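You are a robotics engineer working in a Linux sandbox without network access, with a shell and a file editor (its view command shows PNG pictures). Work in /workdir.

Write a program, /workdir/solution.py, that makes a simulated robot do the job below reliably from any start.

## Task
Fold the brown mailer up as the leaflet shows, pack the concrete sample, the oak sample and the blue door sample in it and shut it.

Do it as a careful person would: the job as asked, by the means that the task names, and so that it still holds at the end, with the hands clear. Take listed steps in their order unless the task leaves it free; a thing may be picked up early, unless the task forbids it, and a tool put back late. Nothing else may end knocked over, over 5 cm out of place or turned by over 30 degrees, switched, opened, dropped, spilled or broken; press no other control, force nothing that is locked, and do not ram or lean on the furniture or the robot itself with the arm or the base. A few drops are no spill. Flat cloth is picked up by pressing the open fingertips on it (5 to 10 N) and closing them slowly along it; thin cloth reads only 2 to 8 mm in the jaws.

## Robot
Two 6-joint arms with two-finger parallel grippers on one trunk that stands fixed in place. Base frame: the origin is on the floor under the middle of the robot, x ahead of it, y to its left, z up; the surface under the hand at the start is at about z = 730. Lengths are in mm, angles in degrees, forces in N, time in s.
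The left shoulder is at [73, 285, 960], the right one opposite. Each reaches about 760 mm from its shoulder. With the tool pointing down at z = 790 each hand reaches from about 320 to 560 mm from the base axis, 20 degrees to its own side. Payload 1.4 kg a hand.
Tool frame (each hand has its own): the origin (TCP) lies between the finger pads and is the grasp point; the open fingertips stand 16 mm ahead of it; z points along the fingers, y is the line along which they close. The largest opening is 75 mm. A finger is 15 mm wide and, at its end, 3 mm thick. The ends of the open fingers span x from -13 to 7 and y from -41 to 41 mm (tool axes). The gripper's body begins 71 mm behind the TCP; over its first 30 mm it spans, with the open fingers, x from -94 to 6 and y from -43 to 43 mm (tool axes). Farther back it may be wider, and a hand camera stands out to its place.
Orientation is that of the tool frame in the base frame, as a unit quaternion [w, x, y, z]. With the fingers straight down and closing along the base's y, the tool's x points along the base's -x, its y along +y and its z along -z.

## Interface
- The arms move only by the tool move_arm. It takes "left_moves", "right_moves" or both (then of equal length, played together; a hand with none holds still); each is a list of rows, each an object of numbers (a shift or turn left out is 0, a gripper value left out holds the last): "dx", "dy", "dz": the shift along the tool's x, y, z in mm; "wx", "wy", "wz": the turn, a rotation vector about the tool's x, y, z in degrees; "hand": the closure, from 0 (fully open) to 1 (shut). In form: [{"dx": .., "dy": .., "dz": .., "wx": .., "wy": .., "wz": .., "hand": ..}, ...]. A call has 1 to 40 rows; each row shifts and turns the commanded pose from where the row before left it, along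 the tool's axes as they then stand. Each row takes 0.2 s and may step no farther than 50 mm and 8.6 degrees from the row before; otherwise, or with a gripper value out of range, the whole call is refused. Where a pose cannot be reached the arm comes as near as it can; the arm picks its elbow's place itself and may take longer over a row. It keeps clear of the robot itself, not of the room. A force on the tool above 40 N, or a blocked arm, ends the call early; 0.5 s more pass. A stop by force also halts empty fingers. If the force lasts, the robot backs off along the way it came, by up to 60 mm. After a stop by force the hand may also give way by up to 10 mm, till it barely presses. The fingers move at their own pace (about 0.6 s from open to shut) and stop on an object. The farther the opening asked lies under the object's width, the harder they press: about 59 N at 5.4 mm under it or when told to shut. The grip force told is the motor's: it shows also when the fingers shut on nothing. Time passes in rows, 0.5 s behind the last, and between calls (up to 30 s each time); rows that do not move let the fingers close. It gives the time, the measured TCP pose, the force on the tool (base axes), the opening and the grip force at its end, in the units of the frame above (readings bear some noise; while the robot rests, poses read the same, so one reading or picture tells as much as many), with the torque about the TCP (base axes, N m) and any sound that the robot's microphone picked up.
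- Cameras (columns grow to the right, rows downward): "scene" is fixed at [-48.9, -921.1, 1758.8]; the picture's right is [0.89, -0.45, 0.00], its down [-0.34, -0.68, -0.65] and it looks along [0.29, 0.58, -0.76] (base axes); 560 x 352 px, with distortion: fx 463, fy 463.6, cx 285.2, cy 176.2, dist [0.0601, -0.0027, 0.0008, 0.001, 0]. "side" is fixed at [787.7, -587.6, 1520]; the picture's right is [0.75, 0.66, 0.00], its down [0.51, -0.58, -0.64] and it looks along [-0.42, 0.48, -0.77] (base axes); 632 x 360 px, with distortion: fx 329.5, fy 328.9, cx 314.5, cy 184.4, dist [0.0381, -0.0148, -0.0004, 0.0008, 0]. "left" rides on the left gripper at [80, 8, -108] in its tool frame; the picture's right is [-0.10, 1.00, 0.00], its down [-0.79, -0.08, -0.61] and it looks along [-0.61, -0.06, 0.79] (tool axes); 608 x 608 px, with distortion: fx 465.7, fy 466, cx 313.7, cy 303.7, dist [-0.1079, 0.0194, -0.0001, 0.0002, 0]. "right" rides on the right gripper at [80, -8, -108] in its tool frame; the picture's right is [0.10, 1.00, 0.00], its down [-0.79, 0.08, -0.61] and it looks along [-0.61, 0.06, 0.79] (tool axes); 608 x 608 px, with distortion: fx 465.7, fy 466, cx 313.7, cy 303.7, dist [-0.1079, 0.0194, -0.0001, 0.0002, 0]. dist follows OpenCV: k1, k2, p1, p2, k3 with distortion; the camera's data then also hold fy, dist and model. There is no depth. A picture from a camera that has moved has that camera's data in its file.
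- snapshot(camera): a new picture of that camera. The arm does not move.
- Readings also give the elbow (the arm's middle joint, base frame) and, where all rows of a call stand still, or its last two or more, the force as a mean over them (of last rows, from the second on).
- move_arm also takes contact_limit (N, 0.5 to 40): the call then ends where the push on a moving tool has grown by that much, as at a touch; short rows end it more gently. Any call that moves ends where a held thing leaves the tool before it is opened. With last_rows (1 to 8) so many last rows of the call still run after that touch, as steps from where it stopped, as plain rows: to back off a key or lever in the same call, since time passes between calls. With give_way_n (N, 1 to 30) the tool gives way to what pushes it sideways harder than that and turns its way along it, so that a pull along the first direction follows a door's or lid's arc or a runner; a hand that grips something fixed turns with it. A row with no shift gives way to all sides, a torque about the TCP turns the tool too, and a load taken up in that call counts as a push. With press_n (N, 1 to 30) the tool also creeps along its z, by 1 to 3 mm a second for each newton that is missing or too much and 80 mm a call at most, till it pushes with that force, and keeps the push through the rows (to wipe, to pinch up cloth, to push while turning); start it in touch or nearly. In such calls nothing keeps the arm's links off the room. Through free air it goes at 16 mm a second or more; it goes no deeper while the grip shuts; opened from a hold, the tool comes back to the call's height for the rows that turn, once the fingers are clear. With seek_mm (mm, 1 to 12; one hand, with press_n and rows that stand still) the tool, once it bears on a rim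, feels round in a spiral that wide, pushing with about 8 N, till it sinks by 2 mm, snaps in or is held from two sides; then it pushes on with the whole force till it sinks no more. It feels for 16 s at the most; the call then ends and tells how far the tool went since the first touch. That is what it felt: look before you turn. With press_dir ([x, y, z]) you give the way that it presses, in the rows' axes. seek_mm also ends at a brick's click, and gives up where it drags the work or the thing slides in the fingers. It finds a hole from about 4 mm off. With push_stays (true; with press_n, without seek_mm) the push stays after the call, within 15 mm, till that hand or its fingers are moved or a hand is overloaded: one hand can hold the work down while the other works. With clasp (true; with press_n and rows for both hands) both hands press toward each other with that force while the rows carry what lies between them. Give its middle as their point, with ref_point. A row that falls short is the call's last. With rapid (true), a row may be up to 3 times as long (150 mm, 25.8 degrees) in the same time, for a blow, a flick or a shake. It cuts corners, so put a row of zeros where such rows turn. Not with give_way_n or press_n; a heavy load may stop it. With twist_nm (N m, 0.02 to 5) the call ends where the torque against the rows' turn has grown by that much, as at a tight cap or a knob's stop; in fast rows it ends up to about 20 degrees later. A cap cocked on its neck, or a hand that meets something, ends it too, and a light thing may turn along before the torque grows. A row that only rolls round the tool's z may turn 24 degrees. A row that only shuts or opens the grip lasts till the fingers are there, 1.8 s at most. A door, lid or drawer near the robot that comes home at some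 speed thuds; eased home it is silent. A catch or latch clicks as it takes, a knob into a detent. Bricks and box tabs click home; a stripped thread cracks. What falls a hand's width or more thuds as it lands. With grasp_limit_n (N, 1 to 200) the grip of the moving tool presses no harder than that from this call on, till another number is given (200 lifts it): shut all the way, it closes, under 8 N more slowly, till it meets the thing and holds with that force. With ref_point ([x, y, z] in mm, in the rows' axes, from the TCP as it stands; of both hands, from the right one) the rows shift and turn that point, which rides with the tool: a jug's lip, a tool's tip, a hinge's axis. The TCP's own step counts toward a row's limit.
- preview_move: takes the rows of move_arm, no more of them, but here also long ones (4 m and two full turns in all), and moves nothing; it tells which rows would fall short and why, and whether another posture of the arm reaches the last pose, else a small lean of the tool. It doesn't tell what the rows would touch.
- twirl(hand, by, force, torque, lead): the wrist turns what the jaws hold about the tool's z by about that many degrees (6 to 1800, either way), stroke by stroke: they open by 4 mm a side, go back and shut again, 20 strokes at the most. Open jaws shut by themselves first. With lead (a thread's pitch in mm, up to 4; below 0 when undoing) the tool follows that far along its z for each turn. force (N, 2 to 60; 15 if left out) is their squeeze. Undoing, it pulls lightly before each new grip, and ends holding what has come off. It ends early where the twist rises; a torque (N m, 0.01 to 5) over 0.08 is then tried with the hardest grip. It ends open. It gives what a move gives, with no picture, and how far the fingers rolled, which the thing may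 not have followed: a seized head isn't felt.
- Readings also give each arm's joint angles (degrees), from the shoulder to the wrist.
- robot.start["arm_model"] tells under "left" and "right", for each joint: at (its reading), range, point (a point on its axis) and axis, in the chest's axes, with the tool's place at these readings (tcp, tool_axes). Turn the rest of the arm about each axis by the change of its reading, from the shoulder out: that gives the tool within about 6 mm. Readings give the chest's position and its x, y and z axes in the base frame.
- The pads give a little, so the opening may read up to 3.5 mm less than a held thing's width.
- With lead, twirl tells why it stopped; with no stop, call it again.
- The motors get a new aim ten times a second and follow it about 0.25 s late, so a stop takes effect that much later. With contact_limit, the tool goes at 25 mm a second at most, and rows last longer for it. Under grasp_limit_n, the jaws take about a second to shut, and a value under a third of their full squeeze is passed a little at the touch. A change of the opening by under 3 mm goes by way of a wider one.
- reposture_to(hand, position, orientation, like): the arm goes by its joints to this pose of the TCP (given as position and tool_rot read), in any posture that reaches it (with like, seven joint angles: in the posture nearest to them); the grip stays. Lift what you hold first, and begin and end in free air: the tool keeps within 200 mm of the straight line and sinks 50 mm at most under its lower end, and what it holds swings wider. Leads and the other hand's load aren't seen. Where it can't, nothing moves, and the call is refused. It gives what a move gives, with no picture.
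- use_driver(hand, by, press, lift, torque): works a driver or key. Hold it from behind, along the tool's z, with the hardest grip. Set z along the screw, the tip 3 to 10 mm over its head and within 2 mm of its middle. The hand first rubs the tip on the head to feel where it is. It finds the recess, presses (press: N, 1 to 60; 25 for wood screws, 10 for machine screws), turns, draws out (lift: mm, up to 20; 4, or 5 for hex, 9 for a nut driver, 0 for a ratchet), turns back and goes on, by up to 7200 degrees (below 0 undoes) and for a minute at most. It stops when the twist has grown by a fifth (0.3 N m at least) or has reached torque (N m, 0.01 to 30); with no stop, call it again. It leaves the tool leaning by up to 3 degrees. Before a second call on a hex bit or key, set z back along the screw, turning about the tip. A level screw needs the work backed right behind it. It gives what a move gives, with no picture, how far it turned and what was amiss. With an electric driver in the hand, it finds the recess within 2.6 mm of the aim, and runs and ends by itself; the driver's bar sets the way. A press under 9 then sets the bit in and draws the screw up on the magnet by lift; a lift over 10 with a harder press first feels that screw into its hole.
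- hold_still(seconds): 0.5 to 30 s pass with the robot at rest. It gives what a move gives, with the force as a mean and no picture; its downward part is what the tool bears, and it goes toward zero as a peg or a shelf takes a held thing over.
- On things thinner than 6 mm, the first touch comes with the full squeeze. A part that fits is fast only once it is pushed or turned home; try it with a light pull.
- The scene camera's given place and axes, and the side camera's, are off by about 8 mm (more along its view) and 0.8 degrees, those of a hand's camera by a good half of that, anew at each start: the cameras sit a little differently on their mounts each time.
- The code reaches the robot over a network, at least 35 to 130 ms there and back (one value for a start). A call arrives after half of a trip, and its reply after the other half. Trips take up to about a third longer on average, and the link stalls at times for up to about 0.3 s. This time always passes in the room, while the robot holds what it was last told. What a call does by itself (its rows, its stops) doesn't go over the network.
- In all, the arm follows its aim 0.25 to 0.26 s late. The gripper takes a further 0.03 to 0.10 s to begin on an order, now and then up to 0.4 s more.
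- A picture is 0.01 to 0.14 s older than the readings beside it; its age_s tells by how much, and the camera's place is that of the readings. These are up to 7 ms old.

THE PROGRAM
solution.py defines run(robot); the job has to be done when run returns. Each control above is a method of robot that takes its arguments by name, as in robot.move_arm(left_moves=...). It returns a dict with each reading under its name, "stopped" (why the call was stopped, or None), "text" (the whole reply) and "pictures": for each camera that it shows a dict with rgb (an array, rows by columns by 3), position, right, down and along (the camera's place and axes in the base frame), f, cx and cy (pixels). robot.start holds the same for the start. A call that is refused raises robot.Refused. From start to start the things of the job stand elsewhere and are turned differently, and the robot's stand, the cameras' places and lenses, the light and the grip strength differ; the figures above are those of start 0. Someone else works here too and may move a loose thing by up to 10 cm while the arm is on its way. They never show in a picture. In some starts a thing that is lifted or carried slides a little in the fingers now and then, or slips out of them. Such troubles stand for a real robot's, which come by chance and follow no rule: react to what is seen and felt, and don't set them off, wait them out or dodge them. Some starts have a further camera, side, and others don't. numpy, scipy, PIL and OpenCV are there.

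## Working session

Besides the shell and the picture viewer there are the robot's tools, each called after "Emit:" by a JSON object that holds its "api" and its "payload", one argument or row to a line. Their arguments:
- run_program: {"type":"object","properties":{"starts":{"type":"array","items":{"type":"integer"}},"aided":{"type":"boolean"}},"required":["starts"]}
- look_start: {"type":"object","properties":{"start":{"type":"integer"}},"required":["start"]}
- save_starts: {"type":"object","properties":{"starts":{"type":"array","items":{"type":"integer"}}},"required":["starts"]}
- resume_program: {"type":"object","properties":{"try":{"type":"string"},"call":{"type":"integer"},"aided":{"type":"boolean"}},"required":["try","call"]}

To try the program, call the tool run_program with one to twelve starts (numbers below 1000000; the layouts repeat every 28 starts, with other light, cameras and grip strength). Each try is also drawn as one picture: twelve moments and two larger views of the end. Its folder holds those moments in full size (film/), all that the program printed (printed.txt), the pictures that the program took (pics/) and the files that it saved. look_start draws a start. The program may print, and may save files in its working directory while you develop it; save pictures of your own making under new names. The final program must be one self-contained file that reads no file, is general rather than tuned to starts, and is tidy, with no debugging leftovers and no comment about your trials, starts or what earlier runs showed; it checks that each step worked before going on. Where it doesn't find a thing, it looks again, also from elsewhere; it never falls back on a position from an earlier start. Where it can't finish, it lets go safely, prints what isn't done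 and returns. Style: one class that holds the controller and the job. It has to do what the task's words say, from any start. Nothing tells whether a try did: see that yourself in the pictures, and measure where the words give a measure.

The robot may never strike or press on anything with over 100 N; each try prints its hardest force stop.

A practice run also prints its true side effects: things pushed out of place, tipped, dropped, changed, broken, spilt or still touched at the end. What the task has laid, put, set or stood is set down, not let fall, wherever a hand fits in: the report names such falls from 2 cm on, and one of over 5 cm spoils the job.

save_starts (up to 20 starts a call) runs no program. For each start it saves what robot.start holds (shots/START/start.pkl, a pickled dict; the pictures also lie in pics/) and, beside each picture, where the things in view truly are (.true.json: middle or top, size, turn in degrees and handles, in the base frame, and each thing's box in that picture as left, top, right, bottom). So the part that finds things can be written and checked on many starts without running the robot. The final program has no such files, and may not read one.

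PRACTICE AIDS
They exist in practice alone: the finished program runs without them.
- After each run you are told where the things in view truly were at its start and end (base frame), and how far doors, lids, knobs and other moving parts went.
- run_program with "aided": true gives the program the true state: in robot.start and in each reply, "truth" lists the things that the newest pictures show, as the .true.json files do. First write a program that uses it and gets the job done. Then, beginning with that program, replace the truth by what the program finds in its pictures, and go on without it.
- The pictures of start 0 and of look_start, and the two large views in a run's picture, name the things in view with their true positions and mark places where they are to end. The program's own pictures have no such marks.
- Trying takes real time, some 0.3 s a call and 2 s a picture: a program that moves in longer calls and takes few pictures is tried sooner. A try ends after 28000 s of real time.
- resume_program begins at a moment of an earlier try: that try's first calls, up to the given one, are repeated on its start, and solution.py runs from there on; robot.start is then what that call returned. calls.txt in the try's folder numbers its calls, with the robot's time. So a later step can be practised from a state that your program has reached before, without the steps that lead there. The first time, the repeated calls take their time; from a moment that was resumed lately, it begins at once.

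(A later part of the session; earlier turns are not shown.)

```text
truly, parts that move: brown mailer front wall turns from 90 (shut) to 0 (open) degrees: 0 at the start, 0 to 147.1 on the way, 86.6 at the end; brown mailer right outer wall turns from 90 (shut) to 0 (open) degrees: -0 at the start, -0.1 to 90.3 on the way, 89.6 at the end; brown mailer right front ear turns from 90 (shut) to 0 (open) degrees: -0 at the start, -27.9 to 150.6 on the way, 89.5 at the end; brown mailer back wall turns from 90 (shut) to 0 (open) degrees: -0 at the start, -0.1 to 91.1 on the way, 91 at the end; brown mailer right wall top turns from 90 (shut) to 0 (open) degrees: 0 at the start, -0.1 to 99.3 on the way, 85.7 at the end; brown mailer right back ear turns from 90 (shut) to 0 (open) degrees: 0 at the start, -1.2 to 155 on the way, 89.6 at the end; brown mailer right inner wall turns from 90 (shut) to 0 (open) degrees: 0 at the start, -0.1 to 111.2 on the way, 93.7 at the end; brown mailer left front ear turns from 90 (shut) to 0 (open) degrees: -0 at the start, -27.9 to 149.2 on the way, 89.5 at the end
While I tried to move the mailer: stopped in row 21 (right hand): the force on the tool passed its limit at 40 N (the readings are from after the stop); the commanded pose is now the measured one
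The mailer is folded, packed and shut.
t1207 {'front': 87, 'Ro': 90, 'Rfe': 90, 'back': 91, 'Rt': 86, 'Rbe': 90, 'Ri': 94, 'Lo': 90, 'Lfe': 90, 'Lbe': 90, 'lid': 91, 'Lt': 84, 'Li': 96, 'Lw': 89, 'Rw': 92, 'tuck': 88}

start 32: the program ran to its end; ended at 1173 s after 648 calls; force stops 0; side effects: none; picture: runs/068_start32/film.png
truly, at the start (base frame, mm): brown mailer middle [307.0, -159.0, 731.0], turned -109.0 degrees; concrete sample middle [397.0, 180.0, 738.0], turned 155.0 degrees; brown mailer inside top [311.0, -161.0, 733.0], turned -109.0 degrees; oak sample middle [273.0, 120.0, 738.0], turned 178.0 degrees; blue door sample middle [256.0, 253.0, 738.0], turned -64.0 degrees; brown mailer left inner wall middle [377.0, 48.0, 731.0], turned to 0.0 degrees (shut 90.0, open 0.0); brown mailer left wall top middle [365.0, 11.0, 731.0], turned to 0.0 degrees (shut 90.0, open 0.0); brown mailer left outer wall middle [352.0, -27.0, 731.0], turned to 0.0 degrees (shut 90.0, open 0.0); brown mailer left front ear middle [256.0, -7.0, 731.0], turned to -0.0 degrees (shut 90.0, open 0.0); brown mailer front wall middle [214.0, -128.0, 731.0], turned to 0.0 degrees (shut 90.0, open 0.0); brown mailer back wall middle [400.0, -191.0, 731.0], turned to -0.0 degrees (shut 90.0, open 0.0); brown mailer left back ear middle [439.0, -70.0, 731.0], turned to 0.0 degrees (shut 90.0, open 0.0); brown mailer right outer wall middle [262.0, -292.0, 731.0], turned to -0.0 degrees (shut 90.0, open 0.0); brown mailer right front ear middle [174.0, -249.0, 731.0], turned to -0.0 degrees (shut 90.0, open 0.0); spout bush middle [250.0, 375.0, 747.0], turned -90.0 degrees; brown mailer right back ear middle [357.0, -311.0, 731.0], turned to 0.0 degrees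 (shut 90.0, open 0.0)
truly, at the end (base frame, mm): brown mailer middle [391.0, -42.0, 731.0], turned -90.0 degrees; concrete sample middle [388.0, -101.0, 741.0], turned 94.0 degrees; brown mailer inside top [395.0, -42.0, 733.0], turned -90.0 degrees; oak sample middle [388.0, 12.0, 741.0], turned -92.0 degrees; blue door sample middle [390.0, -40.0, 741.0], turned -91.0 degrees; brown mailer left wall top middle [391.0, 58.0, 805.0], turned to 80.0 degrees (shut 90.0, open 0.0); brown mailer left front ear middle [355.0, 58.0, 768.0], turned to 89.5 degrees (shut 90.0, open 0.0); brown mailer right wall top middle [391.0, -142.0, 805.0], turned to 80.1 degrees (shut 90.0, open 0.0); brown mailer left lid wing middle [392.0, 50.0, 775.0], turned to 90.2 degrees (shut 90.0, open 0.0); brown mailer left outer wall middle [391.0, 62.0, 768.0], turned to 89.7 degrees (shut 90.0, open 0.0); brown mailer left inner wall middle [391.0, 54.0, 770.0], turned to 99.3 degrees (shut 90.0, open 0.0); brown mailer lid middle [391.0, -42.0, 802.0], turned to 91.2 degrees (shut 90.0, open 0.0); brown mailer left back ear middle [424.0, 58.0, 766.0], turned to 89.6 degrees (shut 90.0, open 0.0); brown mailer right front ear middle [355.0, -142.0, 768.0], turned to 89.5 degrees (shut 90.0, open 0.0); brown mailer front wall middle [327.0, -42.0, 768.0], turned to 86.3 degrees (shut 90.0, open 0.0); brown mailer tuck flap middle [332.0, -42.0, 767.0], turned to 88.4 degrees (shut 90.0, open 0.0)
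truly, parts that move: brown mailer left inner wall turns from 90 (shut) to 0 (open) degrees: 0 at the start, 0 to 112.6 on the way, 99.3 at the end; brown mailer left wall top turns from 90 (shut) to 0 (open) degrees: 0 at the start, -0.8 to 90.3 on the way, 80 at the end; brown mailer left outer wall turns from 90 (shut) to 0 (open) degrees: 0 at the start, -0.1 to 90.3 on the way, 89.7 at the end; brown mailer left front ear turns from 90 (shut) to 0 (open) degrees: -0 at the start, -27.9 to 148.2 on the way, 89.5 at the end; brown mailer front wall turns from 90 (shut) to 0 (open) degrees: 0 at the start, 0 to 146.9 on the way, 86.3 at the end; brown mailer back wall turns from 90 (shut) to 0 (open) degrees: -0 at the start, -0 to 91.1 on the way, 91 at the end; brown mailer left back ear turns from 90 (shut) to 0 (open) degrees: 0 at the start, -3.7 to 154.6 on the way, 89.6 at the end; brown mailer right outer wall turns from 90 (shut) to 0 (open) degrees: -0 at the start, -0.1 to 90.4 on the way, 89.7 at the end
The mailer is folded, packed and shut.
t1173 {'Li': 99, 'Lt': 80, 'Lfe': 90, 'Lo': 90, 'Lbe': 90, 'Ro': 90, 'Rt': 80, 'Ri': 99, 'Rbe': 90, 'Rfe': 90, 'back': 91, 'Rw': 91, 'front': 86, 'Lw': 90, 'lid': 91, 'tuck': 88}

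start 33: the program ran to its end; ended at 1653 s after 857 calls; force stops 0; side effects: none; picture: runs/068_start33/film.png
truly, at the start (base frame, mm): brown mailer middle [262.0, -132.0, 731.0], turned -101.0 degrees; concrete sample middle [279.0, 171.0, 738.0], turned -28.0 degrees; brown mailer inside top [266.0, -132.0, 733.0], turned -101.0 degrees; oak sample middle [193.0, 134.0, 738.0], turned -168.0 degrees; blue door sample middle [443.0, 108.0, 738.0], turned -116.0 degrees; brown mailer back wall middle [358.0, -150.0, 731.0], turned to -0.0 degrees (shut 90.0, open 0.0); brown mailer left back ear middle [380.0, -24.0, 731.0], turned to 0.0 degrees (shut 90.0, open 0.0); brown mailer left outer wall middle [287.0, 6.0, 731.0], turned to 0.0 degrees (shut 90.0, open 0.0); brown mailer front wall middle [166.0, -114.0, 731.0], turned to 0.0 degrees (shut 90.0, open 0.0); brown mailer lid middle [453.0, -167.0, 731.0], turned to -0.0 degrees (shut 90.0, open 0.0); brown mailer left wall top middle [295.0, 45.0, 731.0], turned to 0.0 degrees (shut 90.0, open 0.0); brown mailer right back ear middle [333.0, -275.0, 731.0], turned to 0.0 degrees (shut 90.0, open 0.0); brown mailer left inner wall middle [302.0, 84.0, 731.0], turned to 0.0 degrees (shut 90.0, open 0.0); brown mailer left lid wing middle [475.0, -50.0, 731.0], turned to 0.0 degrees (shut 90.0, open 0.0); brown mailer right outer wall middle [236.0, -269.0, 731.0], turned to 0.0 degrees (shut 90.0, open 0.0); brown mailer left front ear middle [190.0, 11.0, 731.0], turned to -0.0 degrees (shut 90.0, open 0.0)
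truly, at the end (base frame, mm): brown mailer middle [384.0, -42.0, 731.0], turned -85.0 degrees; concrete sample middle [393.0, -100.0, 741.0], turned 101.0 degrees; brown mailer inside top [388.0, -42.0, 733.0], turned -85.0 degrees; oak sample middle [397.0, 19.0, 741.0], turned -90.0 degrees; blue door sample middle [400.0, -41.0, 741.0], turned -84.0 degrees; brown mailer left lid wing middle [420.0, 63.0, 865.0], turned to 70.2 degrees (shut 90.0, open 0.0); brown mailer tuck flap middle [431.0, -37.0, 943.0], turned to 56.6 degrees (shut 90.0, open 0.0); brown mailer left wall top middle [374.0, 58.0, 805.0], turned to 83.5 degrees (shut 90.0, open 0.0); brown mailer right lid wing middle [437.0, -132.0, 865.0], turned to 84.1 degrees (shut 90.0, open 0.0); brown mailer left front ear middle [338.0, 54.0, 768.0], turned to 89.5 degrees (shut 90.0, open 0.0); brown mailer left outer wall middle [374.0, 61.0, 768.0], turned to 89.6 degrees (shut 90.0, open 0.0); brown mailer lid middle [455.0, -35.0, 864.0], turned to 3.4 degrees (shut 90.0, open 0.0); brown mailer left inner wall middle [375.0, 54.0, 769.0], turned to 95.9 degrees (shut 90.0, open 0.0); brown mailer right wall top middle [393.0, -142.0, 805.0], turned to 84.4 degrees (shut 90.0, open 0.0); brown mailer left back ear middle [412.0, 61.0, 769.0], turned to 89.5 degrees (shut 90.0, open 0.0); brown mailer right front ear middle [357.0, -145.0, 768.0], turned to 89.5 degrees (shut 90.0, open 0.0)
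truly, parts that move: brown mailer back wall turns from 90 (shut) to 0 (open) degrees: -0 at the start, -0.1 to 88 on the way, 84 at the end; brown mailer left back ear turns from 90 (shut) to 0 (open) degrees: 0 at the start, -3.6 to 154.8 on the way, 89.5 at the end; brown mailer left outer wall turns from 90 (shut) to 0 (open) degrees: 0 at the start, -0.1 to 90.3 on the way, 89.6 at the end; brown mailer front wall turns from 90 (shut) to 0 (open) degrees: 0 at the start, 0 to 147.3 on the way, 86.4 at the end; brown mailer lid turns from 90 (shut) to 0 (open) degrees: -0 at the start, -16.1 to 24.5 on the way, 3.4 at the end; brown mailer left wall top turns from 90 (shut) to 0 (open) degrees: 0 at the start, -0.8 to 99.4 on the way, 83.5 at the end; brown mailer right back ear turns from 90 (shut) to 0 (open) degrees: 0 at the start, -1.2 to 154.5 on the way, 89.5 at the end; brown mailer left inner wall turns from 90 (shut) to 0 (open) degrees: 0 at the start, 0 to 108 on the way, 95.9 at the end
While I tried to move the samples out of the blank's way: stopped in row 3 (left hand): the held thing left the tool; the commanded pose is now the measured one
While I tried to shut the lid: I could not bring the lid down
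While I tried to shut the lid: I could not bring the lid down
While I tried to shut the lid: I could not bring the lid down
Stopped: I could not shut the lid. Not done: shutting the mailer.
t1652 {'back': 84, 'Lbe': 90, 'Lo': 90, 'front': 86, 'lid': 3, 'Lt': 84, 'Rbe': 90, 'Lw': 70, 'Ro': 90, 'Lfe': 90, 'Li': 96, 'Rt': 84, 'Ri': 95, 'Rfe': 90, 'Rw': 84, 'tuck': 57}

start 28: the program ran to its end; ended at 422 s after 218 calls; force stops 3, the hardest at 45 N; side effects: none; picture: runs/068_start28/film.png
truly, at the start (base frame, mm): brown mailer middle [299.0, -319.0, 731.0], turned -90.0 degrees; concrete sample middle [238.0, 81.0, 738.0], turned -58.0 degrees; brown mailer inside top [303.0, -319.0, 733.0], turned -90.0 degrees; oak sample middle [533.0, 192.0, 738.0], turned 119.0 degrees; blue door sample middle [241.0, -21.0, 738.0], turned -65.0 degrees; brown mailer left inner wall middle [299.0, -100.0, 731.0], turned to 0.0 degrees (shut 90.0, open 0.0); brown mailer left wall top middle [299.0, -140.0, 731.0], turned to 0.0 degrees (shut 90.0, open 0.0); brown mailer left outer wall middle [299.0, -179.0, 731.0], turned to 0.0 degrees (shut 90.0, open 0.0); brown mailer left front ear middle [202.0, -192.0, 731.0], turned to -0.0 degrees (shut 90.0, open 0.0); brown mailer left back ear middle [395.0, -192.0, 731.0], turned to 0.0 degrees (shut 90.0, open 0.0); brown mailer back wall middle [397.0, -320.0, 731.0], turned to -0.0 degrees (shut 90.0, open 0.0); brown mailer front wall middle [201.0, -319.0, 731.0], turned to 0.0 degrees (shut 90.0, open 0.0); brown mailer left lid wing middle [493.0, -200.0, 731.0], turned to 0.0 degrees (shut 90.0, open 0.0); brown mailer lid middle [493.0, -320.0, 731.0], turned to -0.0 degrees (shut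 90.0, open 0.0); brown mailer right outer wall middle [299.0, -459.0, 731.0], turned to 0.0 degrees (shut 90.0, open 0.0); brown mailer right back ear middle [395.0, -447.0, 731.0], turned to 0.0 degrees (shut 90.0, open 0.0)
truly, at the end (base frame, mm): brown mailer middle [337.0, -144.0, 732.0], turned -100.0 degrees; concrete sample middle [452.0, 306.0, 738.0], turned -89.0 degrees; brown mailer inside top [341.0, -145.0, 733.0], turned -100.0 degrees; oak sample middle [355.0, 208.0, 738.0], turned 74.0 degrees; blue door sample middle [451.0, 217.0, 738.0], turned 79.0 degrees; brown mailer right front ear middle [221.0, -254.0, 732.0], turned to 0.3 degrees (shut 90.0, open 0.0); brown mailer right wall top middle [307.0, -322.0, 732.0], turned to 0.1 degrees (shut 90.0, open 0.0); brown mailer right outer wall middle [314.0, -282.0, 732.0], turned to 0.0 degrees (shut 90.0, open 0.0); brown mailer right inner wall middle [301.0, -360.0, 732.0], turned to 0.0 degrees (shut 90.0, open 0.0); brown mailer right back ear middle [411.0, -286.0, 732.0], turned to 0.3 degrees (shut 90.0, open 0.0); brown mailer front wall middle [241.0, -128.0, 732.0], turned to 0.1 degrees (shut 90.0, open 0.0); swivel spout middle [411.0, 392.0, 842.0], turned 55.0 degrees; brown mailer left inner wall middle [373.0, 72.0, 732.0], turned to -0.0 degrees (shut 90.0, open 0.0); brown mailer left front ear middle [263.0, -2.0, 732.0], turned to 0.0 degrees (shut 90.0, open 0.0); brown mailer left wall top middle [367.0, 33.0, 732.0], turned to 0.0 degrees (shut 90.0, open 0.0); brown mailer back wall middle [434.0, -161.0, 732.0], turned to 0.1 degrees (shut 90.0, open 0.0)
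truly, parts that move: brown mailer left inner wall turns from 90 (shut) to 0 (open) degrees: 0 at the start, -0.1 to 0 on the way, -0 at the end; brown mailer left wall top turns from 90 (shut) to 0 (open) degrees: 0 at the start, 0 to 0 on the way, 0 at the end; brown mailer left outer wall turns from 90 (shut) to 0 (open) degrees: 0 at the start, 0 to 0.1 on the way, 0 at the end; brown mailer left front ear turns from 90 (shut) to 0 (open) degrees: -0 at the start, -0 to -0 on the way, 0 at the end; brown mailer left back ear turns from 90 (shut) to 0 (open) degrees: 0 at the start, 0 to 0.1 on the way, 0.1 at the end; brown mailer back wall turns from 90 (shut) to 0 (open) degrees: -0 at the start, -0 to 0.1 on the way, 0.1 at the end; brown mailer front wall turns from 90 (shut) to 0 (open) degrees: 0 at the start, 0 to 0.1 on the way, 0.1 at the end; brown mailer left lid wing turns from 90 (shut) to 0 (open) degrees: 0 at the start, 0 to 0.1 on the way, 0.1 at the end
While I tried to move the samples out of the blank's way: a pose was out of reach
While I tried to move the samples out of the blank's way: a pose was out of reach
While I tried to move the samples out of the blank's way: a pose was out of reach
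While I tried to move the mailer: stopped in row 12 (right hand): the force on the tool passed its limit at 45 N (the readings are from after the stop); the commanded pose is now the measured one
While I tried to move the mailer: stopped in row 15 (right hand): the force on the tool passed its limit at 40 N (the readings are from after the stop); the commanded pose is now the measured one
Stopped: stopped in row 13 (right hand): the arm was blocked; the commanded pose is now the measured one. Not done: folding the mailer, packing the samples, shutting the mailer.
t422 {}

start 38: the program ran to its end; ended at 1552 s after 806 calls; force stops 0; side effects: none; picture: runs/068_start38/film.png
truly, at the start (base frame, mm): brown mailer middle [410.0, -211.0, 731.0], turned -44.0 degrees; concrete sample middle [250.0, 109.0, 738.0], turned -169.0 degrees; brown mailer inside top [413.0, -208.0, 733.0], turned -44.0 degrees; oak sample middle [262.0, 218.0, 738.0], turned 168.0 degrees; blue door sample middle [432.0, 133.0, 738.0], turned -149.0 degrees; brown mailer front wall middle [342.0, -281.0, 731.0], turned to 0.0 degrees (shut 90.0, open 0.0); brown mailer left front ear middle [251.0, -192.0, 731.0], turned to -0.0 degrees (shut 90.0, open 0.0); brown mailer left outer wall middle [309.0, -114.0, 731.0], turned to 0.0 degrees (shut 90.0, open 0.0); brown mailer left wall top middle [281.0, -86.0, 731.0], turned to 0.0 degrees (shut 90.0, open 0.0); brown mailer back wall middle [478.0, -140.0, 731.0], turned to -0.0 degrees (shut 90.0, open 0.0); brown mailer left lid wing middle [459.0, 12.0, 731.0], turned to 0.0 degrees (shut 90.0, open 0.0); brown mailer left back ear middle [385.0, -53.0, 731.0], turned to 0.0 degrees (shut 90.0, open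 0.0); brown mailer left inner wall middle [253.0, -59.0, 731.0], turned to 0.0 degrees (shut 90.0, open 0.0); brown mailer right front ear middle [435.0, -369.0, 731.0], turned to -0.0 degrees (shut 90.0, open 0.0); brown mailer right outer wall middle [511.0, -308.0, 731.0], turned to 0.0 degrees (shut 90.0, open 0.0); brown mailer right back ear middle [569.0, -230.0, 731.0], turned to 0.0 degrees (shut 90.0, open 0.0)
truly, at the end (base frame, mm): brown mailer middle [379.0, -32.0, 731.0], turned -87.0 degrees; concrete sample middle [385.0, -89.0, 741.0], turned -82.0 degrees; brown mailer inside top [383.0, -32.0, 733.0], turned -87.0 degrees; oak sample middle [398.0, 23.0, 741.0], turned -90.0 degrees; blue door sample middle [402.0, -30.0, 741.0], turned -87.0 degrees; brown mailer left lid wing middle [423.0, 67.0, 867.0], turned to 79.8 degrees (shut 90.0, open 0.0); brown mailer tuck flap middle [435.0, -30.0, 944.0], turned to 57.0 degrees (shut 90.0, open 0.0); brown mailer left wall top middle [374.0, 68.0, 805.0], turned to 82.4 degrees (shut 90.0, open 0.0); brown mailer right lid wing middle [432.0, -125.0, 867.0], turned to 83.9 degrees (shut 90.0, open 0.0); brown mailer left front ear middle [339.0, 66.0, 768.0], turned to 89.5 degrees (shut 90.0, open 0.0); brown mailer lid middle [454.0, -29.0, 864.0], turned to -0.4 degrees (shut 90.0, open 0.0); brown mailer left outer wall middle [374.0, 71.0, 768.0], turned to 89.6 degrees (shut 90.0, open 0.0); brown mailer left inner wall middle [375.0, 64.0, 769.0], turned to 97.0 degrees (shut 90.0, open 0.0); brown mailer right wall top middle [384.0, -132.0, 805.0], turned to 83.7 degrees (shut 90.0, open 0.0); brown mailer left back ear middle [412.0, 70.0, 769.0], turned to 89.5 degrees (shut 90.0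, open 0.0); brown mailer front wall middle [316.0, -35.0, 768.0], turned to 86.5 degrees (shut 90.0, open 0.0)
truly, parts that move: brown mailer front wall turns from 90 (shut) to 0 (open) degrees: 0 at the start, 0 to 145.2 on the way, 86.5 at the end; brown mailer left front ear turns from 90 (shut) to 0 (open) degrees: -0 at the start, -23.8 to 154.1 on the way, 89.5 at the end; brown mailer left outer wall turns from 90 (shut) to 0 (open) degrees: 0 at the start, -0.1 to 90.3 on the way, 89.6 at the end; brown mailer left wall top turns from 90 (shut) to 0 (open) degrees: 0 at the start, -0.8 to 97.9 on the way, 82.4 at the end; brown mailer back wall turns from 90 (shut) to 0 (open) degrees: -0 at the start, -0 to 86.8 on the way, 84.4 at the end; brown mailer left lid wing turns from 90 (shut) to 0 (open) degrees: 0 at the start, 0 to 160.3 on the way, 79.8 at the end; brown mailer left back ear turns from 90 (shut) to 0 (open) degrees: 0 at the start, -3.6 to 153.4 on the way, 89.5 at the end; brown mailer left inner wall turns from 90 (shut) to 0 (open) degrees: 0 at the start, 0 to 110.9 on the way, 97 at the end
While I tried to shut the lid: I could not bring the lid down
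While I tried to shut the lid: I could not bring the lid down
While I tried to shut the lid: I could not bring the lid down
Stopped: I could not shut the lid. Not done: shutting the mailer.
t1550 {'Lw': 80, 'Lbe': 90, 'Li': 97, 'Lt': 82, 'Lo': 90, 'front': 86, 'Lfe': 90, 'Rfe': 90, 'back': 84, 'tuck': 57, 'Rw': 84, 'Rbe': 90, 'Ro': 90, 'Rt': 84, 'Ri': 96}

start 40: the program ran to its end; ended at 1528 s after 824 calls; force stops 0; side effects: none; picture: runs/068_start40/film.png
truly, at the start (base frame, mm): brown mailer middle [335.0, -283.0, 731.0], turned -57.0 degrees; concrete sample middle [533.0, 77.0, 738.0], turned 79.0 degrees; brown mailer inside top [338.0, -281.0, 733.0], turned -57.0 degrees; oak sample middle [390.0, 101.0, 738.0], turned 144.0 degrees; blue door sample middle [282.0, 113.0, 738.0], turned 60.0 degrees; brown mailer back wall middle [417.0, -229.0, 731.0], turned to -0.0 degrees (shut 90.0, open 0.0); brown mailer left outer wall middle [259.0, -165.0, 731.0], turned to 0.0 degrees (shut 90.0, open 0.0); brown mailer left back ear middle [347.0, -123.0, 731.0], turned to 0.0 degrees (shut 90.0, open 0.0); brown mailer left wall top middle [237.0, -132.0, 731.0], turned to 0.0 degrees (shut 90.0, open 0.0); brown mailer left lid wing middle [433.0, -77.0, 731.0], turned to 0.0 degrees (shut 90.0, open 0.0); brown mailer front wall middle [253.0, -336.0, 731.0], turned to 0.0 degrees (shut 90.0, open 0.0); brown mailer left front ear middle [184.0, -228.0, 731.0], turned to -0.0 degrees (shut 90.0, open 0.0); brown mailer left inner wall middle [216.0, -99.0, 731.0], turned to 0.0 degrees (shut 90.0, open 0.0); brown mailer lid middle [498.0, -177.0, 731.0], turned to -0.0 degrees (shut 90.0, open 0.0); brown mailer right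 back ear middle [486.0, -337.0, 731.0], turned to 0.0 degrees (shut 90.0, open 0.0); brown mailer right outer wall middle [411.0, -400.0, 731.0], turned to 0.0 degrees (shut 90.0, open 0.0)
truly, at the end (base frame, mm): brown mailer middle [374.0, -36.0, 731.0], turned -85.0 degrees; concrete sample middle [384.0, -93.0, 741.0], turned 101.0 degrees; brown mailer inside top [378.0, -36.0, 733.0], turned -85.0 degrees; oak sample middle [387.0, 28.0, 741.0], turned 90.0 degrees; blue door sample middle [394.0, -32.0, 741.0], turned 95.0 degrees; brown mailer left lid wing middle [411.0, 65.0, 866.0], turned to 79.7 degrees (shut 90.0, open 0.0); brown mailer tuck flap middle [425.0, -31.0, 943.0], turned to 58.6 degrees (shut 90.0, open 0.0); brown mailer left wall top middle [364.0, 64.0, 805.0], turned to 83.8 degrees (shut 90.0, open 0.0); brown mailer right lid wing middle [428.0, -126.0, 866.0], turned to 83.8 degrees (shut 90.0, open 0.0); brown mailer left front ear middle [328.0, 60.0, 768.0], turned to 89.5 degrees (shut 90.0, open 0.0); brown mailer lid middle [446.0, -29.0, 864.0], turned to 0.3 degrees (shut 90.0, open 0.0); brown mailer left outer wall middle [364.0, 67.0, 768.0], turned to 89.6 degrees (shut 90.0, open 0.0); brown mailer left inner wall middle [365.0, 60.0, 769.0], turned to 95.6 degrees (shut 90.0, open 0.0); brown mailer right wall top middle [383.0, -136.0, 805.0], turned to 85.2 degrees (shut 90.0, open 0.0); brown mailer left back ear middle [401.0, 67.0, 769.0], turned to 89.5 degrees (shut 90.0, open 0.0); brown mailer right front ear middle [347.0, -139.0, 768.0], turned to 89.5 degrees (shut 90.0, open 0.0)
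truly, parts that move: brown mailer back wall turns from 90 (shut) to 0 (open) degrees: -0 at the start, -0 to 87.9 on the way, 84.9 at the end; brown mailer left outer wall turns from 90 (shut) to 0 (open) degrees: 0 at the start, -0.1 to 90.3 on the way, 89.6 at the end; brown mailer left back ear turns from 90 (shut) to 0 (open) degrees: 0 at the start, -3.7 to 154.8 on the way, 89.5 at the end; brown mailer left wall top turns from 90 (shut) to 0 (open) degrees: 0 at the start, -0.8 to 98.5 on the way, 83.8 at the end; brown mailer left lid wing turns from 90 (shut) to 0 (open) degrees: 0 at the start, -0.1 to 154.4 on the way, 79.7 at the end; brown mailer front wall turns from 90 (shut) to 0 (open) degrees: 0 at the start, 0 to 146.6 on the way, 86.3 at the end; brown mailer left front ear turns from 90 (shut) to 0 (open) degrees: -0 at the start, -27.9 to 149.6 on the way, 89.5 at the end; brown mailer left inner wall turns from 90 (shut) to 0 (open) degrees: 0 at the start, 0 to 112.3 on the way, 95.6 at the end
While I tried to fold the left wing in: a pose was out of reach
While I tried to shut the lid: I could not bring the lid down
While I tried to shut the lid: I could not bring the lid down
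While I tried to shut the lid: I could not bring the lid down
Stopped: I could not shut the lid. Not done: shutting the mailer.
t1526 {'Lw': 80, 'Lbe': 90, 'Li': 96, 'Lt': 84, 'Lo': 90, 'front': 86, 'Lfe': 90, 'Rfe': 90, 'back': 85, 'Ro': 90, 'tuck': 59, 'Rbe': 90, 'Rw': 84, 'Rt': 85, 'Ri': 94}

start 50: the program ran to its end; ended at 157 s after 94 calls; force stops 5, the hardest at 63 N; side effects: none; picture: runs/068_start50/film.png
truly, at the start (base frame, mm): brown mailer middle [412.0, -156.0, 731.0], turned -141.0 degrees; concrete sample middle [260.0, 51.0, 738.0], turned -126.0 degrees; brown mailer inside top [415.0, -160.0, 733.0], turned -141.0 degrees; oak sample middle [255.0, 200.0, 738.0], turned -137.0 degrees; blue door sample middle [487.0, 205.0, 738.0], turned 34.0 degrees; brown mailer right front ear middle [252.0, -162.0, 731.0], turned to -0.0 degrees (shut 90.0, open 0.0); brown mailer front wall middle [350.0, -81.0, 731.0], turned to 0.0 degrees (shut 90.0, open 0.0); brown mailer right outer wall middle [304.0, -245.0, 731.0], turned to 0.0 degrees (shut 90.0, open 0.0); brown mailer right wall top middle [273.0, -270.0, 731.0], turned to 0.0 degrees (shut 90.0, open 0.0); swivel spout middle [409.0, 387.0, 842.0], turned 50.0 degrees; soap nozzle middle [361.0, 311.0, 742.0], turned 80.0 degrees; brown mailer right inner wall middle [242.0, -295.0, 731.0], turned to 0.0 degrees (shut 90.0, open 0.0); spout trim ring middle [270.0, 325.0, 736.0], turned -90.0 degrees; spout bush middle [200.0, 325.0, 747.0], turned -90.0 degrees; brown mailer right back ear middle [374.0, -312.0, 731.0], turned to 0.0 degrees (shut 90.0, open 0.0); brown mailer back wall middle [474.0, -233.0, 731.0], turned to -0.0 degrees (shut 90.0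, open 0.0)
truly, at the end (base frame, mm): brown mailer middle [412.0, -156.0, 731.0], turned -141.0 degrees; concrete sample middle [455.0, 221.0, 738.0], turned -100.0 degrees; brown mailer inside top [415.0, -160.0, 733.0], turned -141.0 degrees; oak sample middle [454.0, 310.0, 738.0], turned -88.0 degrees; blue door sample middle [360.0, 209.0, 738.0], turned 73.0 degrees; soap nozzle middle [361.0, 311.0, 742.0], turned 80.0 degrees; swivel spout middle [409.0, 388.0, 842.0], turned 50.0 degrees; spout trim ring middle [270.0, 325.0, 736.0], turned -90.0 degrees; soap pump middle [290.0, 425.0, 778.0], turned -90.0 degrees; spout bush middle [200.0, 325.0, 747.0], turned -90.0 degrees; soap pump flange middle [220.0, 425.0, 760.0], turned -90.0 degrees; brown mailer left front ear middle [450.0, -1.0, 731.0], turned to -0.0 degrees (shut 90.0, open 0.0); brown mailer left inner wall middle [582.0, -18.0, 731.0], turned to 0.0 degrees (shut 90.0, open 0.0); brown mailer right wall top middle [273.0, -270.0, 731.0], turned to 0.0 degrees (shut 90.0, open 0.0); brown mailer right inner wall middle [242.0, -295.0, 731.0], turned to 0.0 degrees (shut 90.0, open 0.0); brown mailer right outer wall middle [304.0, -245.0, 731.0], turned to 0.0 degrees (shut 90.0, open 0.0)
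truly, parts that move: brown mailer right front ear turns from 90 (shut) to 0 (open) degrees: -0 at the start, -0 to -0 on the way, -0 at the end; brown mailer front wall turns from 90 (shut) to 0 (open) degrees: 0 at the start, 0 to 0 on the way, 0 at the end; brown mailer right outer wall turns from 90 (shut) to 0 (open) degrees: 0 at the start, 0 to 0 on the way, 0 at the end; brown mailer right wall top turns from 90 (shut) to 0 (open) degrees: 0 at the start, 0 to 0 on the way, 0 at the end; brown mailer right inner wall turns from 90 (shut) to 0 (open) degrees: 0 at the start, 0 to 0 on the way, 0 at the end; brown mailer right back ear turns from 90 (shut) to 0 (open) degrees: 0 at the start, 0 to 0 on the way, 0 at the end; brown mailer back wall turns from 90 (shut) to 0 (open) degrees: -0 at the start, -0 to -0 on the way, -0 at the end; brown mailer left front ear turns from 90 (shut) to 0 (open) degrees: -0 at the start, -0 to -0 on the way, -0 at the end
While I tried to move the samples out of the blank's way: stopped in row 2 (left hand): the force on the tool passed its limit at 46 N (the readings are from after the stop); the commanded pose is now the measured one
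Stopped: stopped in row 3 (left hand): the force on the tool passed its limit at 40 N (the readings are from after the stop); the commanded pose is now the measured one. Not done: folding the mailer, packing the samples, shutting the mailer.
t157 {}

start 52: the program ran to its end; ended at 1150 s after 646 calls; force stops 0; side effects: none; picture: runs/068_start52/film.png
truly, at the start (base frame, mm): brown mailer middle [351.0, -189.0, 731.0], turned -125.0 degrees; concrete sample middle [359.0, 166.0, 738.0], turned 85.0 degrees; brown mailer inside top [354.0, -191.0, 733.0], turned -125.0 degrees; oak sample middle [511.0, 124.0, 738.0], turned -42.0 degrees; blue door sample middle [333.0, 278.0, 738.0], turned -90.0 degrees; brown mailer front wall middle [271.0, -132.0, 731.0], turned to 0.0 degrees (shut 90.0, open 0.0); brown mailer left front ear middle [346.0, -29.0, 731.0], turned to -0.0 degrees (shut 90.0, open 0.0); brown mailer left outer wall middle [432.0, -74.0, 731.0], turned to 0.0 degrees (shut 90.0, open 0.0); soap nozzle middle [411.0, 361.0, 742.0], turned 80.0 degrees; spout trim ring middle [320.0, 375.0, 736.0], turned -90.0 degrees; brown mailer left wall top middle [455.0, -42.0, 731.0], turned to 0.0 degrees (shut 90.0, open 0.0); brown mailer right front ear middle [199.0, -237.0, 731.0], turned to -0.0 degrees (shut 90.0, open 0.0); swivel spout middle [459.0, 437.0, 842.0], turned 50.0 degrees; spout bush middle [250.0, 375.0, 747.0], turned -90.0 degrees; brown mailer back wall middle [431.0, -245.0, 731.0], turned to -0.0 degrees (shut 90.0, open 0.0); brown mailer right outer wall middle [270.0, -303.0, 731.0], turned to -0.0 degrees (shut 90.0, open 0.0)
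truly, at the end (base frame, mm): brown mailer middle [389.0, -42.0, 731.0], turned -90.0 degrees; concrete sample middle [390.0, -99.0, 741.0], turned 94.0 degrees; brown mailer inside top [393.0, -42.0, 733.0], turned -90.0 degrees; oak sample middle [389.0, 14.0, 741.0], turned -95.0 degrees; blue door sample middle [390.0, -41.0, 741.0], turned -91.0 degrees; brown mailer left wall top middle [390.0, 58.0, 805.0], turned to 82.0 degrees (shut 90.0, open 0.0); brown mailer left front ear middle [354.0, 58.0, 768.0], turned to 89.5 degrees (shut 90.0, open 0.0); brown mailer right wall top middle [389.0, -143.0, 805.0], turned to 84.7 degrees (shut 90.0, open 0.0); brown mailer left lid wing middle [391.0, 49.0, 775.0], turned to 90.7 degrees (shut 90.0, open 0.0); brown mailer left outer wall middle [390.0, 61.0, 768.0], turned to 89.7 degrees (shut 90.0, open 0.0); brown mailer left inner wall middle [390.0, 54.0, 769.0], turned to 97.4 degrees (shut 90.0, open 0.0); brown mailer lid middle [390.0, -42.0, 802.0], turned to 91.2 degrees (shut 90.0, open 0.0); brown mailer left back ear middle [423.0, 58.0, 766.0], turned to 89.6 degrees (shut 90.0, open 0.0); brown mailer right front ear middle [353.0, -143.0, 768.0], turned to 89.5 degrees (shut 90.0, open 0.0); brown mailer front wall middle [326.0, -42.0, 768.0], turned to 86.7 degrees (shut 90.0, open 0.0); brown mailer tuck flap middle [330.0, -42.0, 767.0], turned to 88.4 degrees (shut 90.0, open 0.0)
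truly, parts that move: brown mailer front wall turns from 90 (shut) to 0 (open) degrees: 0 at the start, 0 to 144.8 on the way, 86.7 at the end; brown mailer left front ear turns from 90 (shut) to 0 (open) degrees: -0 at the start, -22.7 to 150.9 on the way, 89.5 at the end; brown mailer left outer wall turns from 90 (shut) to 0 (open) degrees: 0 at the start, -0.1 to 90.3 on the way, 89.7 at the end; brown mailer left wall top turns from 90 (shut) to 0 (open) degrees: 0 at the start, -0.8 to 98.1 on the way, 82 at the end; brown mailer right front ear turns from 90 (shut) to 0 (open) degrees: -0 at the start, -22.7 to 153.2 on the way, 89.5 at the end; brown mailer back wall turns from 90 (shut) to 0 (open) degrees: -0 at the start, -0.1 to 91.1 on the way, 91 at the end; brown mailer right outer wall turns from 90 (shut) to 0 (open) degrees: -0 at the start, -0.1 to 90.3 on the way, 89.6 at the end; brown mailer left inner wall turns from 90 (shut) to 0 (open) degrees: 0 at the start, 0 to 109.9 on the way, 97.4 at the end
The mailer is folded, packed and shut.
t1150 {'Lfe': 90, 'Li': 97, 'Lt': 82, 'Lo': 90, 'Ro': 90, 'Rt': 85, 'Ri': 95, 'Rbe': 90, 'Rfe': 90, 'back': 91, 'front': 87, 'Rw': 90, 'Lbe': 90, 'Lw': 91, 'lid': 91, 'tuck': 88}

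start 67: the program ran to its end; ended at 1243 s after 658 calls; force stops 0; side effects: none; picture: runs/068_start67/film.png
truly, at the start (base frame, mm): brown mailer middle [477.0, -145.0, 731.0], turned -116.0 degrees; concrete sample middle [398.0, 241.0, 738.0], turned -155.0 degrees; brown mailer inside top [480.0, -147.0, 733.0], turned -116.0 degrees; oak sample middle [566.0, 195.0, 738.0], turned 126.0 degrees; blue door sample middle [710.0, 123.0, 738.0], turned -139.0 degrees; brown mailer front wall middle [389.0, -101.0, 731.0], turned to 0.0 degrees (shut 90.0, open 0.0); brown mailer right front ear middle [334.0, -216.0, 731.0], turned to -0.0 degrees (shut 90.0, open 0.0); spout bush middle [350.0, 325.0, 747.0], turned -90.0 degrees; brown mailer right outer wall middle [415.0, -270.0, 731.0], turned to 0.0 degrees (shut 90.0, open 0.0); spout trim ring middle [420.0, 325.0, 736.0], turned -90.0 degrees; brown mailer right wall top middle [397.0, -306.0, 731.0], turned to 0.0 degrees (shut 90.0, open 0.0); brown mailer left front ear middle [447.0, 12.0, 731.0], turned to -0.0 degrees (shut 90.0, open 0.0); soap nozzle middle [511.0, 311.0, 742.0], turned 80.0 degrees; brown mailer right inner wall middle [379.0, -341.0, 731.0], turned to 0.0 degrees (shut 90.0, open 0.0); brown mailer back wall middle [565.0, -189.0, 731.0], turned to -0.0 degrees (shut 90.0, open 0.0); brown mailer right back ear middle [507.0, -302.0, 731.0], turned to 0.0 degrees (shut 90.0, open 0.0)
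truly, at the end (base frame, mm): brown mailer middle [394.0, -38.0, 731.0], turned -91.0 degrees; concrete sample middle [385.0, -98.0, 741.0], turned -89.0 degrees; brown mailer inside top [398.0, -38.0, 733.0], turned -91.0 degrees; oak sample middle [393.0, 10.0, 741.0], turned 84.0 degrees; blue door sample middle [391.0, -41.0, 741.0], turned -92.0 degrees; brown mailer left wall top middle [395.0, 62.0, 805.0], turned to 83.8 degrees (shut 90.0, open 0.0); brown mailer left front ear middle [359.0, 62.0, 768.0], turned to 89.5 degrees (shut 90.0, open 0.0); brown mailer left lid wing middle [396.0, 53.0, 775.0], turned to 92.2 degrees (shut 90.0, open 0.0); brown mailer left outer wall middle [395.0, 65.0, 768.0], turned to 89.7 degrees (shut 90.0, open 0.0); brown mailer left inner wall middle [395.0, 58.0, 769.0], turned to 95.6 degrees (shut 90.0, open 0.0); brown mailer right wall top middle [393.0, -138.0, 805.0], turned to 87.1 degrees (shut 90.0, open 0.0); brown mailer lid middle [394.0, -38.0, 802.0], turned to 91.2 degrees (shut 90.0, open 0.0); brown mailer left back ear middle [428.0, 61.0, 766.0], turned to 89.6 degrees (shut 90.0, open 0.0); brown mailer front wall middle [330.0, -37.0, 768.0], turned to 86.4 degrees (shut 90.0, open 0.0); brown mailer tuck flap middle [335.0, -38.0, 767.0], turned to 88.4 degrees (shut 90.0, open 0.0); brown mailer right front ear middle [357.0, -138.0, 768.0], turned to 89.5 degrees (shut 90.0, open 0.0)
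truly, parts that move: brown mailer front wall turns from 90 (shut) to 0 (open) degrees: 0 at the start, 0 to 147.4 on the way, 86.4 at the end; brown mailer right front ear turns from 90 (shut) to 0 (open) degrees: -0 at the start, -28.7 to 152.2 on the way, 89.5 at the end; brown mailer right outer wall turns from 90 (shut) to 0 (open) degrees: 0 at the start, -1 to 90.3 on the way, 89.6 at the end; brown mailer right wall top turns from 90 (shut) to 0 (open) degrees: 0 at the start, -0.1 to 98.3 on the way, 87.1 at the end; brown mailer left front ear turns from 90 (shut) to 0 (open) degrees: -0 at the start, -28.7 to 150.7 on the way, 89.5 at the end; brown mailer right inner wall turns from 90 (shut) to 0 (open) degrees: 0 at the start, -0.1 to 110.3 on the way, 92.3 at the end; brown mailer back wall turns from 90 (shut) to 0 (open) degrees: -0 at the start, -0 to 91.1 on the way, 91 at the end; brown mailer right back ear turns from 90 (shut) to 0 (open) degrees: 0 at the start, -1.2 to 153.8 on the way, 89.6 at the end
While I tried to pack the samples: the oak sample is not where it was
While I tried to pack the samples: the oak sample is not where it was
The mailer is folded, packed and shut.
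t1243 {'Lfe': 90, 'Li': 96, 'Lt': 84, 'Lo': 90, 'front': 86, 'Ri': 92, 'Rfe': 90, 'Rt': 87, 'Ro': 90, 'Rbe': 90, 'Lbe': 90, 'back': 91, 'Lw': 92, 'Rw': 93, 'lid': 91, 'tuck': 88}

start 65: the program ran to its end; ended at 1156 s after 633 calls; force stops 0; side effects: none; picture: runs/068_start65/film.png
truly, at the start (base frame, mm): brown mailer middle [453.0, -313.0, 731.0], turned -128.0 degrees; concrete sample middle [411.0, 184.0, 738.0], turned -113.0 degrees; brown mailer inside top [456.0, -316.0, 733.0], turned -128.0 degrees; oak sample middle [325.0, 15.0, 738.0], turned -16.0 degrees; blue door sample middle [622.0, 63.0, 738.0], turned -163.0 degrees; soap pump flange middle [320.0, 425.0, 760.0], turned -90.0 degrees; soap pump middle [390.0, 425.0, 778.0], turned -90.0 degrees; swivel spout middle [509.0, 387.0, 842.0], turned 50.0 degrees; spout bush middle [300.0, 325.0, 747.0], turned -90.0 degrees; spout trim ring middle [370.0, 325.0, 736.0], turned -90.0 degrees; soap nozzle middle [461.0, 311.0, 742.0], turned 80.0 degrees; brown mailer front wall middle [376.0, -253.0, 731.0], turned to 0.0 degrees (shut 90.0, open 0.0); brown mailer right front ear middle [298.0, -354.0, 731.0], turned to -0.0 degrees (shut 90.0, open 0.0); brown mailer right outer wall middle [366.0, -423.0, 731.0], turned to 0.0 degrees (shut 90.0, open 0.0); brown mailer left front ear middle [456.0, -153.0, 731.0], turned to -0.0 degrees (shut 90.0, open 0.0); brown mailer right wall top middle [342.0, -455.0, 731.0], turned to 0.0 degrees (shut 90.0, open 0.0)
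truly, at the end (base frame, mm): brown mailer middle [398.0, -45.0, 731.0], turned -91.0 degrees; concrete sample middle [394.0, -98.0, 741.0], turned -87.0 degrees; oak sample middle [386.0, 7.0, 741.0], turned 92.0 degrees; blue door sample middle [396.0, -43.0, 741.0], turned -92.0 degrees; brown mailer left wall top middle [399.0, 55.0, 805.0], turned to 82.3 degrees (shut 90.0, open 0.0); brown mailer left front ear middle [363.0, 56.0, 769.0], turned to 89.5 degrees (shut 90.0, open 0.0); brown mailer left lid wing middle [400.0, 48.0, 775.0], turned to 89.2 degrees (shut 90.0, open 0.0); brown mailer right wall top middle [397.0, -145.0, 805.0], turned to 86.2 degrees (shut 90.0, open 0.0); brown mailer left outer wall middle [399.0, 59.0, 768.0], turned to 89.7 degrees (shut 90.0, open 0.0); brown mailer left inner wall middle [399.0, 52.0, 769.0], turned to 97.1 degrees (shut 90.0, open 0.0); brown mailer lid middle [399.0, -45.0, 802.0], turned to 91.2 degrees (shut 90.0, open 0.0); brown mailer left back ear middle [432.0, 55.0, 766.0], turned to 89.6 degrees (shut 90.0, open 0.0); brown mailer right front ear middle [361.0, -145.0, 769.0], turned to 89.5 degrees (shut 90.0, open 0.0); brown mailer front wall middle [334.0, -44.0, 768.0], turned to 85.9 degrees (shut 90.0, open 0.0); brown mailer tuck flap middle [339.0, -44.0, 767.0], turned to 88.4 degrees (shut 90.0, open 0.0); brown mailer right outer wall middle [397.0, -148.0, 768.0], turned to 89.6 degrees (shut 90.0, open 0.0)
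truly, parts that move: brown mailer front wall turns from 90 (shut) to 0 (open) degrees: 0 at the start, 0 to 145 on the way, 85.9 at the end; brown mailer right front ear turns from 90 (shut) to 0 (open) degrees: -0 at the start, -23.2 to 152.2 on the way, 89.5 at the end; brown mailer right outer wall turns from 90 (shut) to 0 (open) degrees: 0 at the start, -0.1 to 90.3 on the way, 89.6 at the end; brown mailer left front ear turns from 90 (shut) to 0 (open) degrees: -0 at the start, -23.2 to 149.1 on the way, 89.5 at the end; brown mailer right wall top turns from 90 (shut) to 0 (open) degrees: 0 at the start, -0.2 to 97.9 on the way, 86.2 at the end; brown mailer right inner wall turns from 90 (shut) to 0 (open) degrees: 0 at the start, 0 to 111.4 on the way, 93.3 at the end; brown mailer right back ear turns from 90 (shut) to 0 (open) degrees: 0 at the start, -1.2 to 153.2 on the way, 89.6 at the end; brown mailer left wall top turns from 90 (shut) to 0 (open) degrees: 0 at the start, -0.9 to 98.3 on the way, 82.3 at the end
The mailer is folded, packed and shut.
t1156 {'Rfe': 90, 'front': 86, 'Ro': 90, 'Rt': 86, 'Ri': 93, 'Lfe': 90, 'Rbe': 90, 'Lt': 82, 'Lo': 90, 'Li': 97, 'Lbe': 90, 'back': 91, 'Lw': 89, 'lid': 91, 'Rw': 92, 'tuck': 88}
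```

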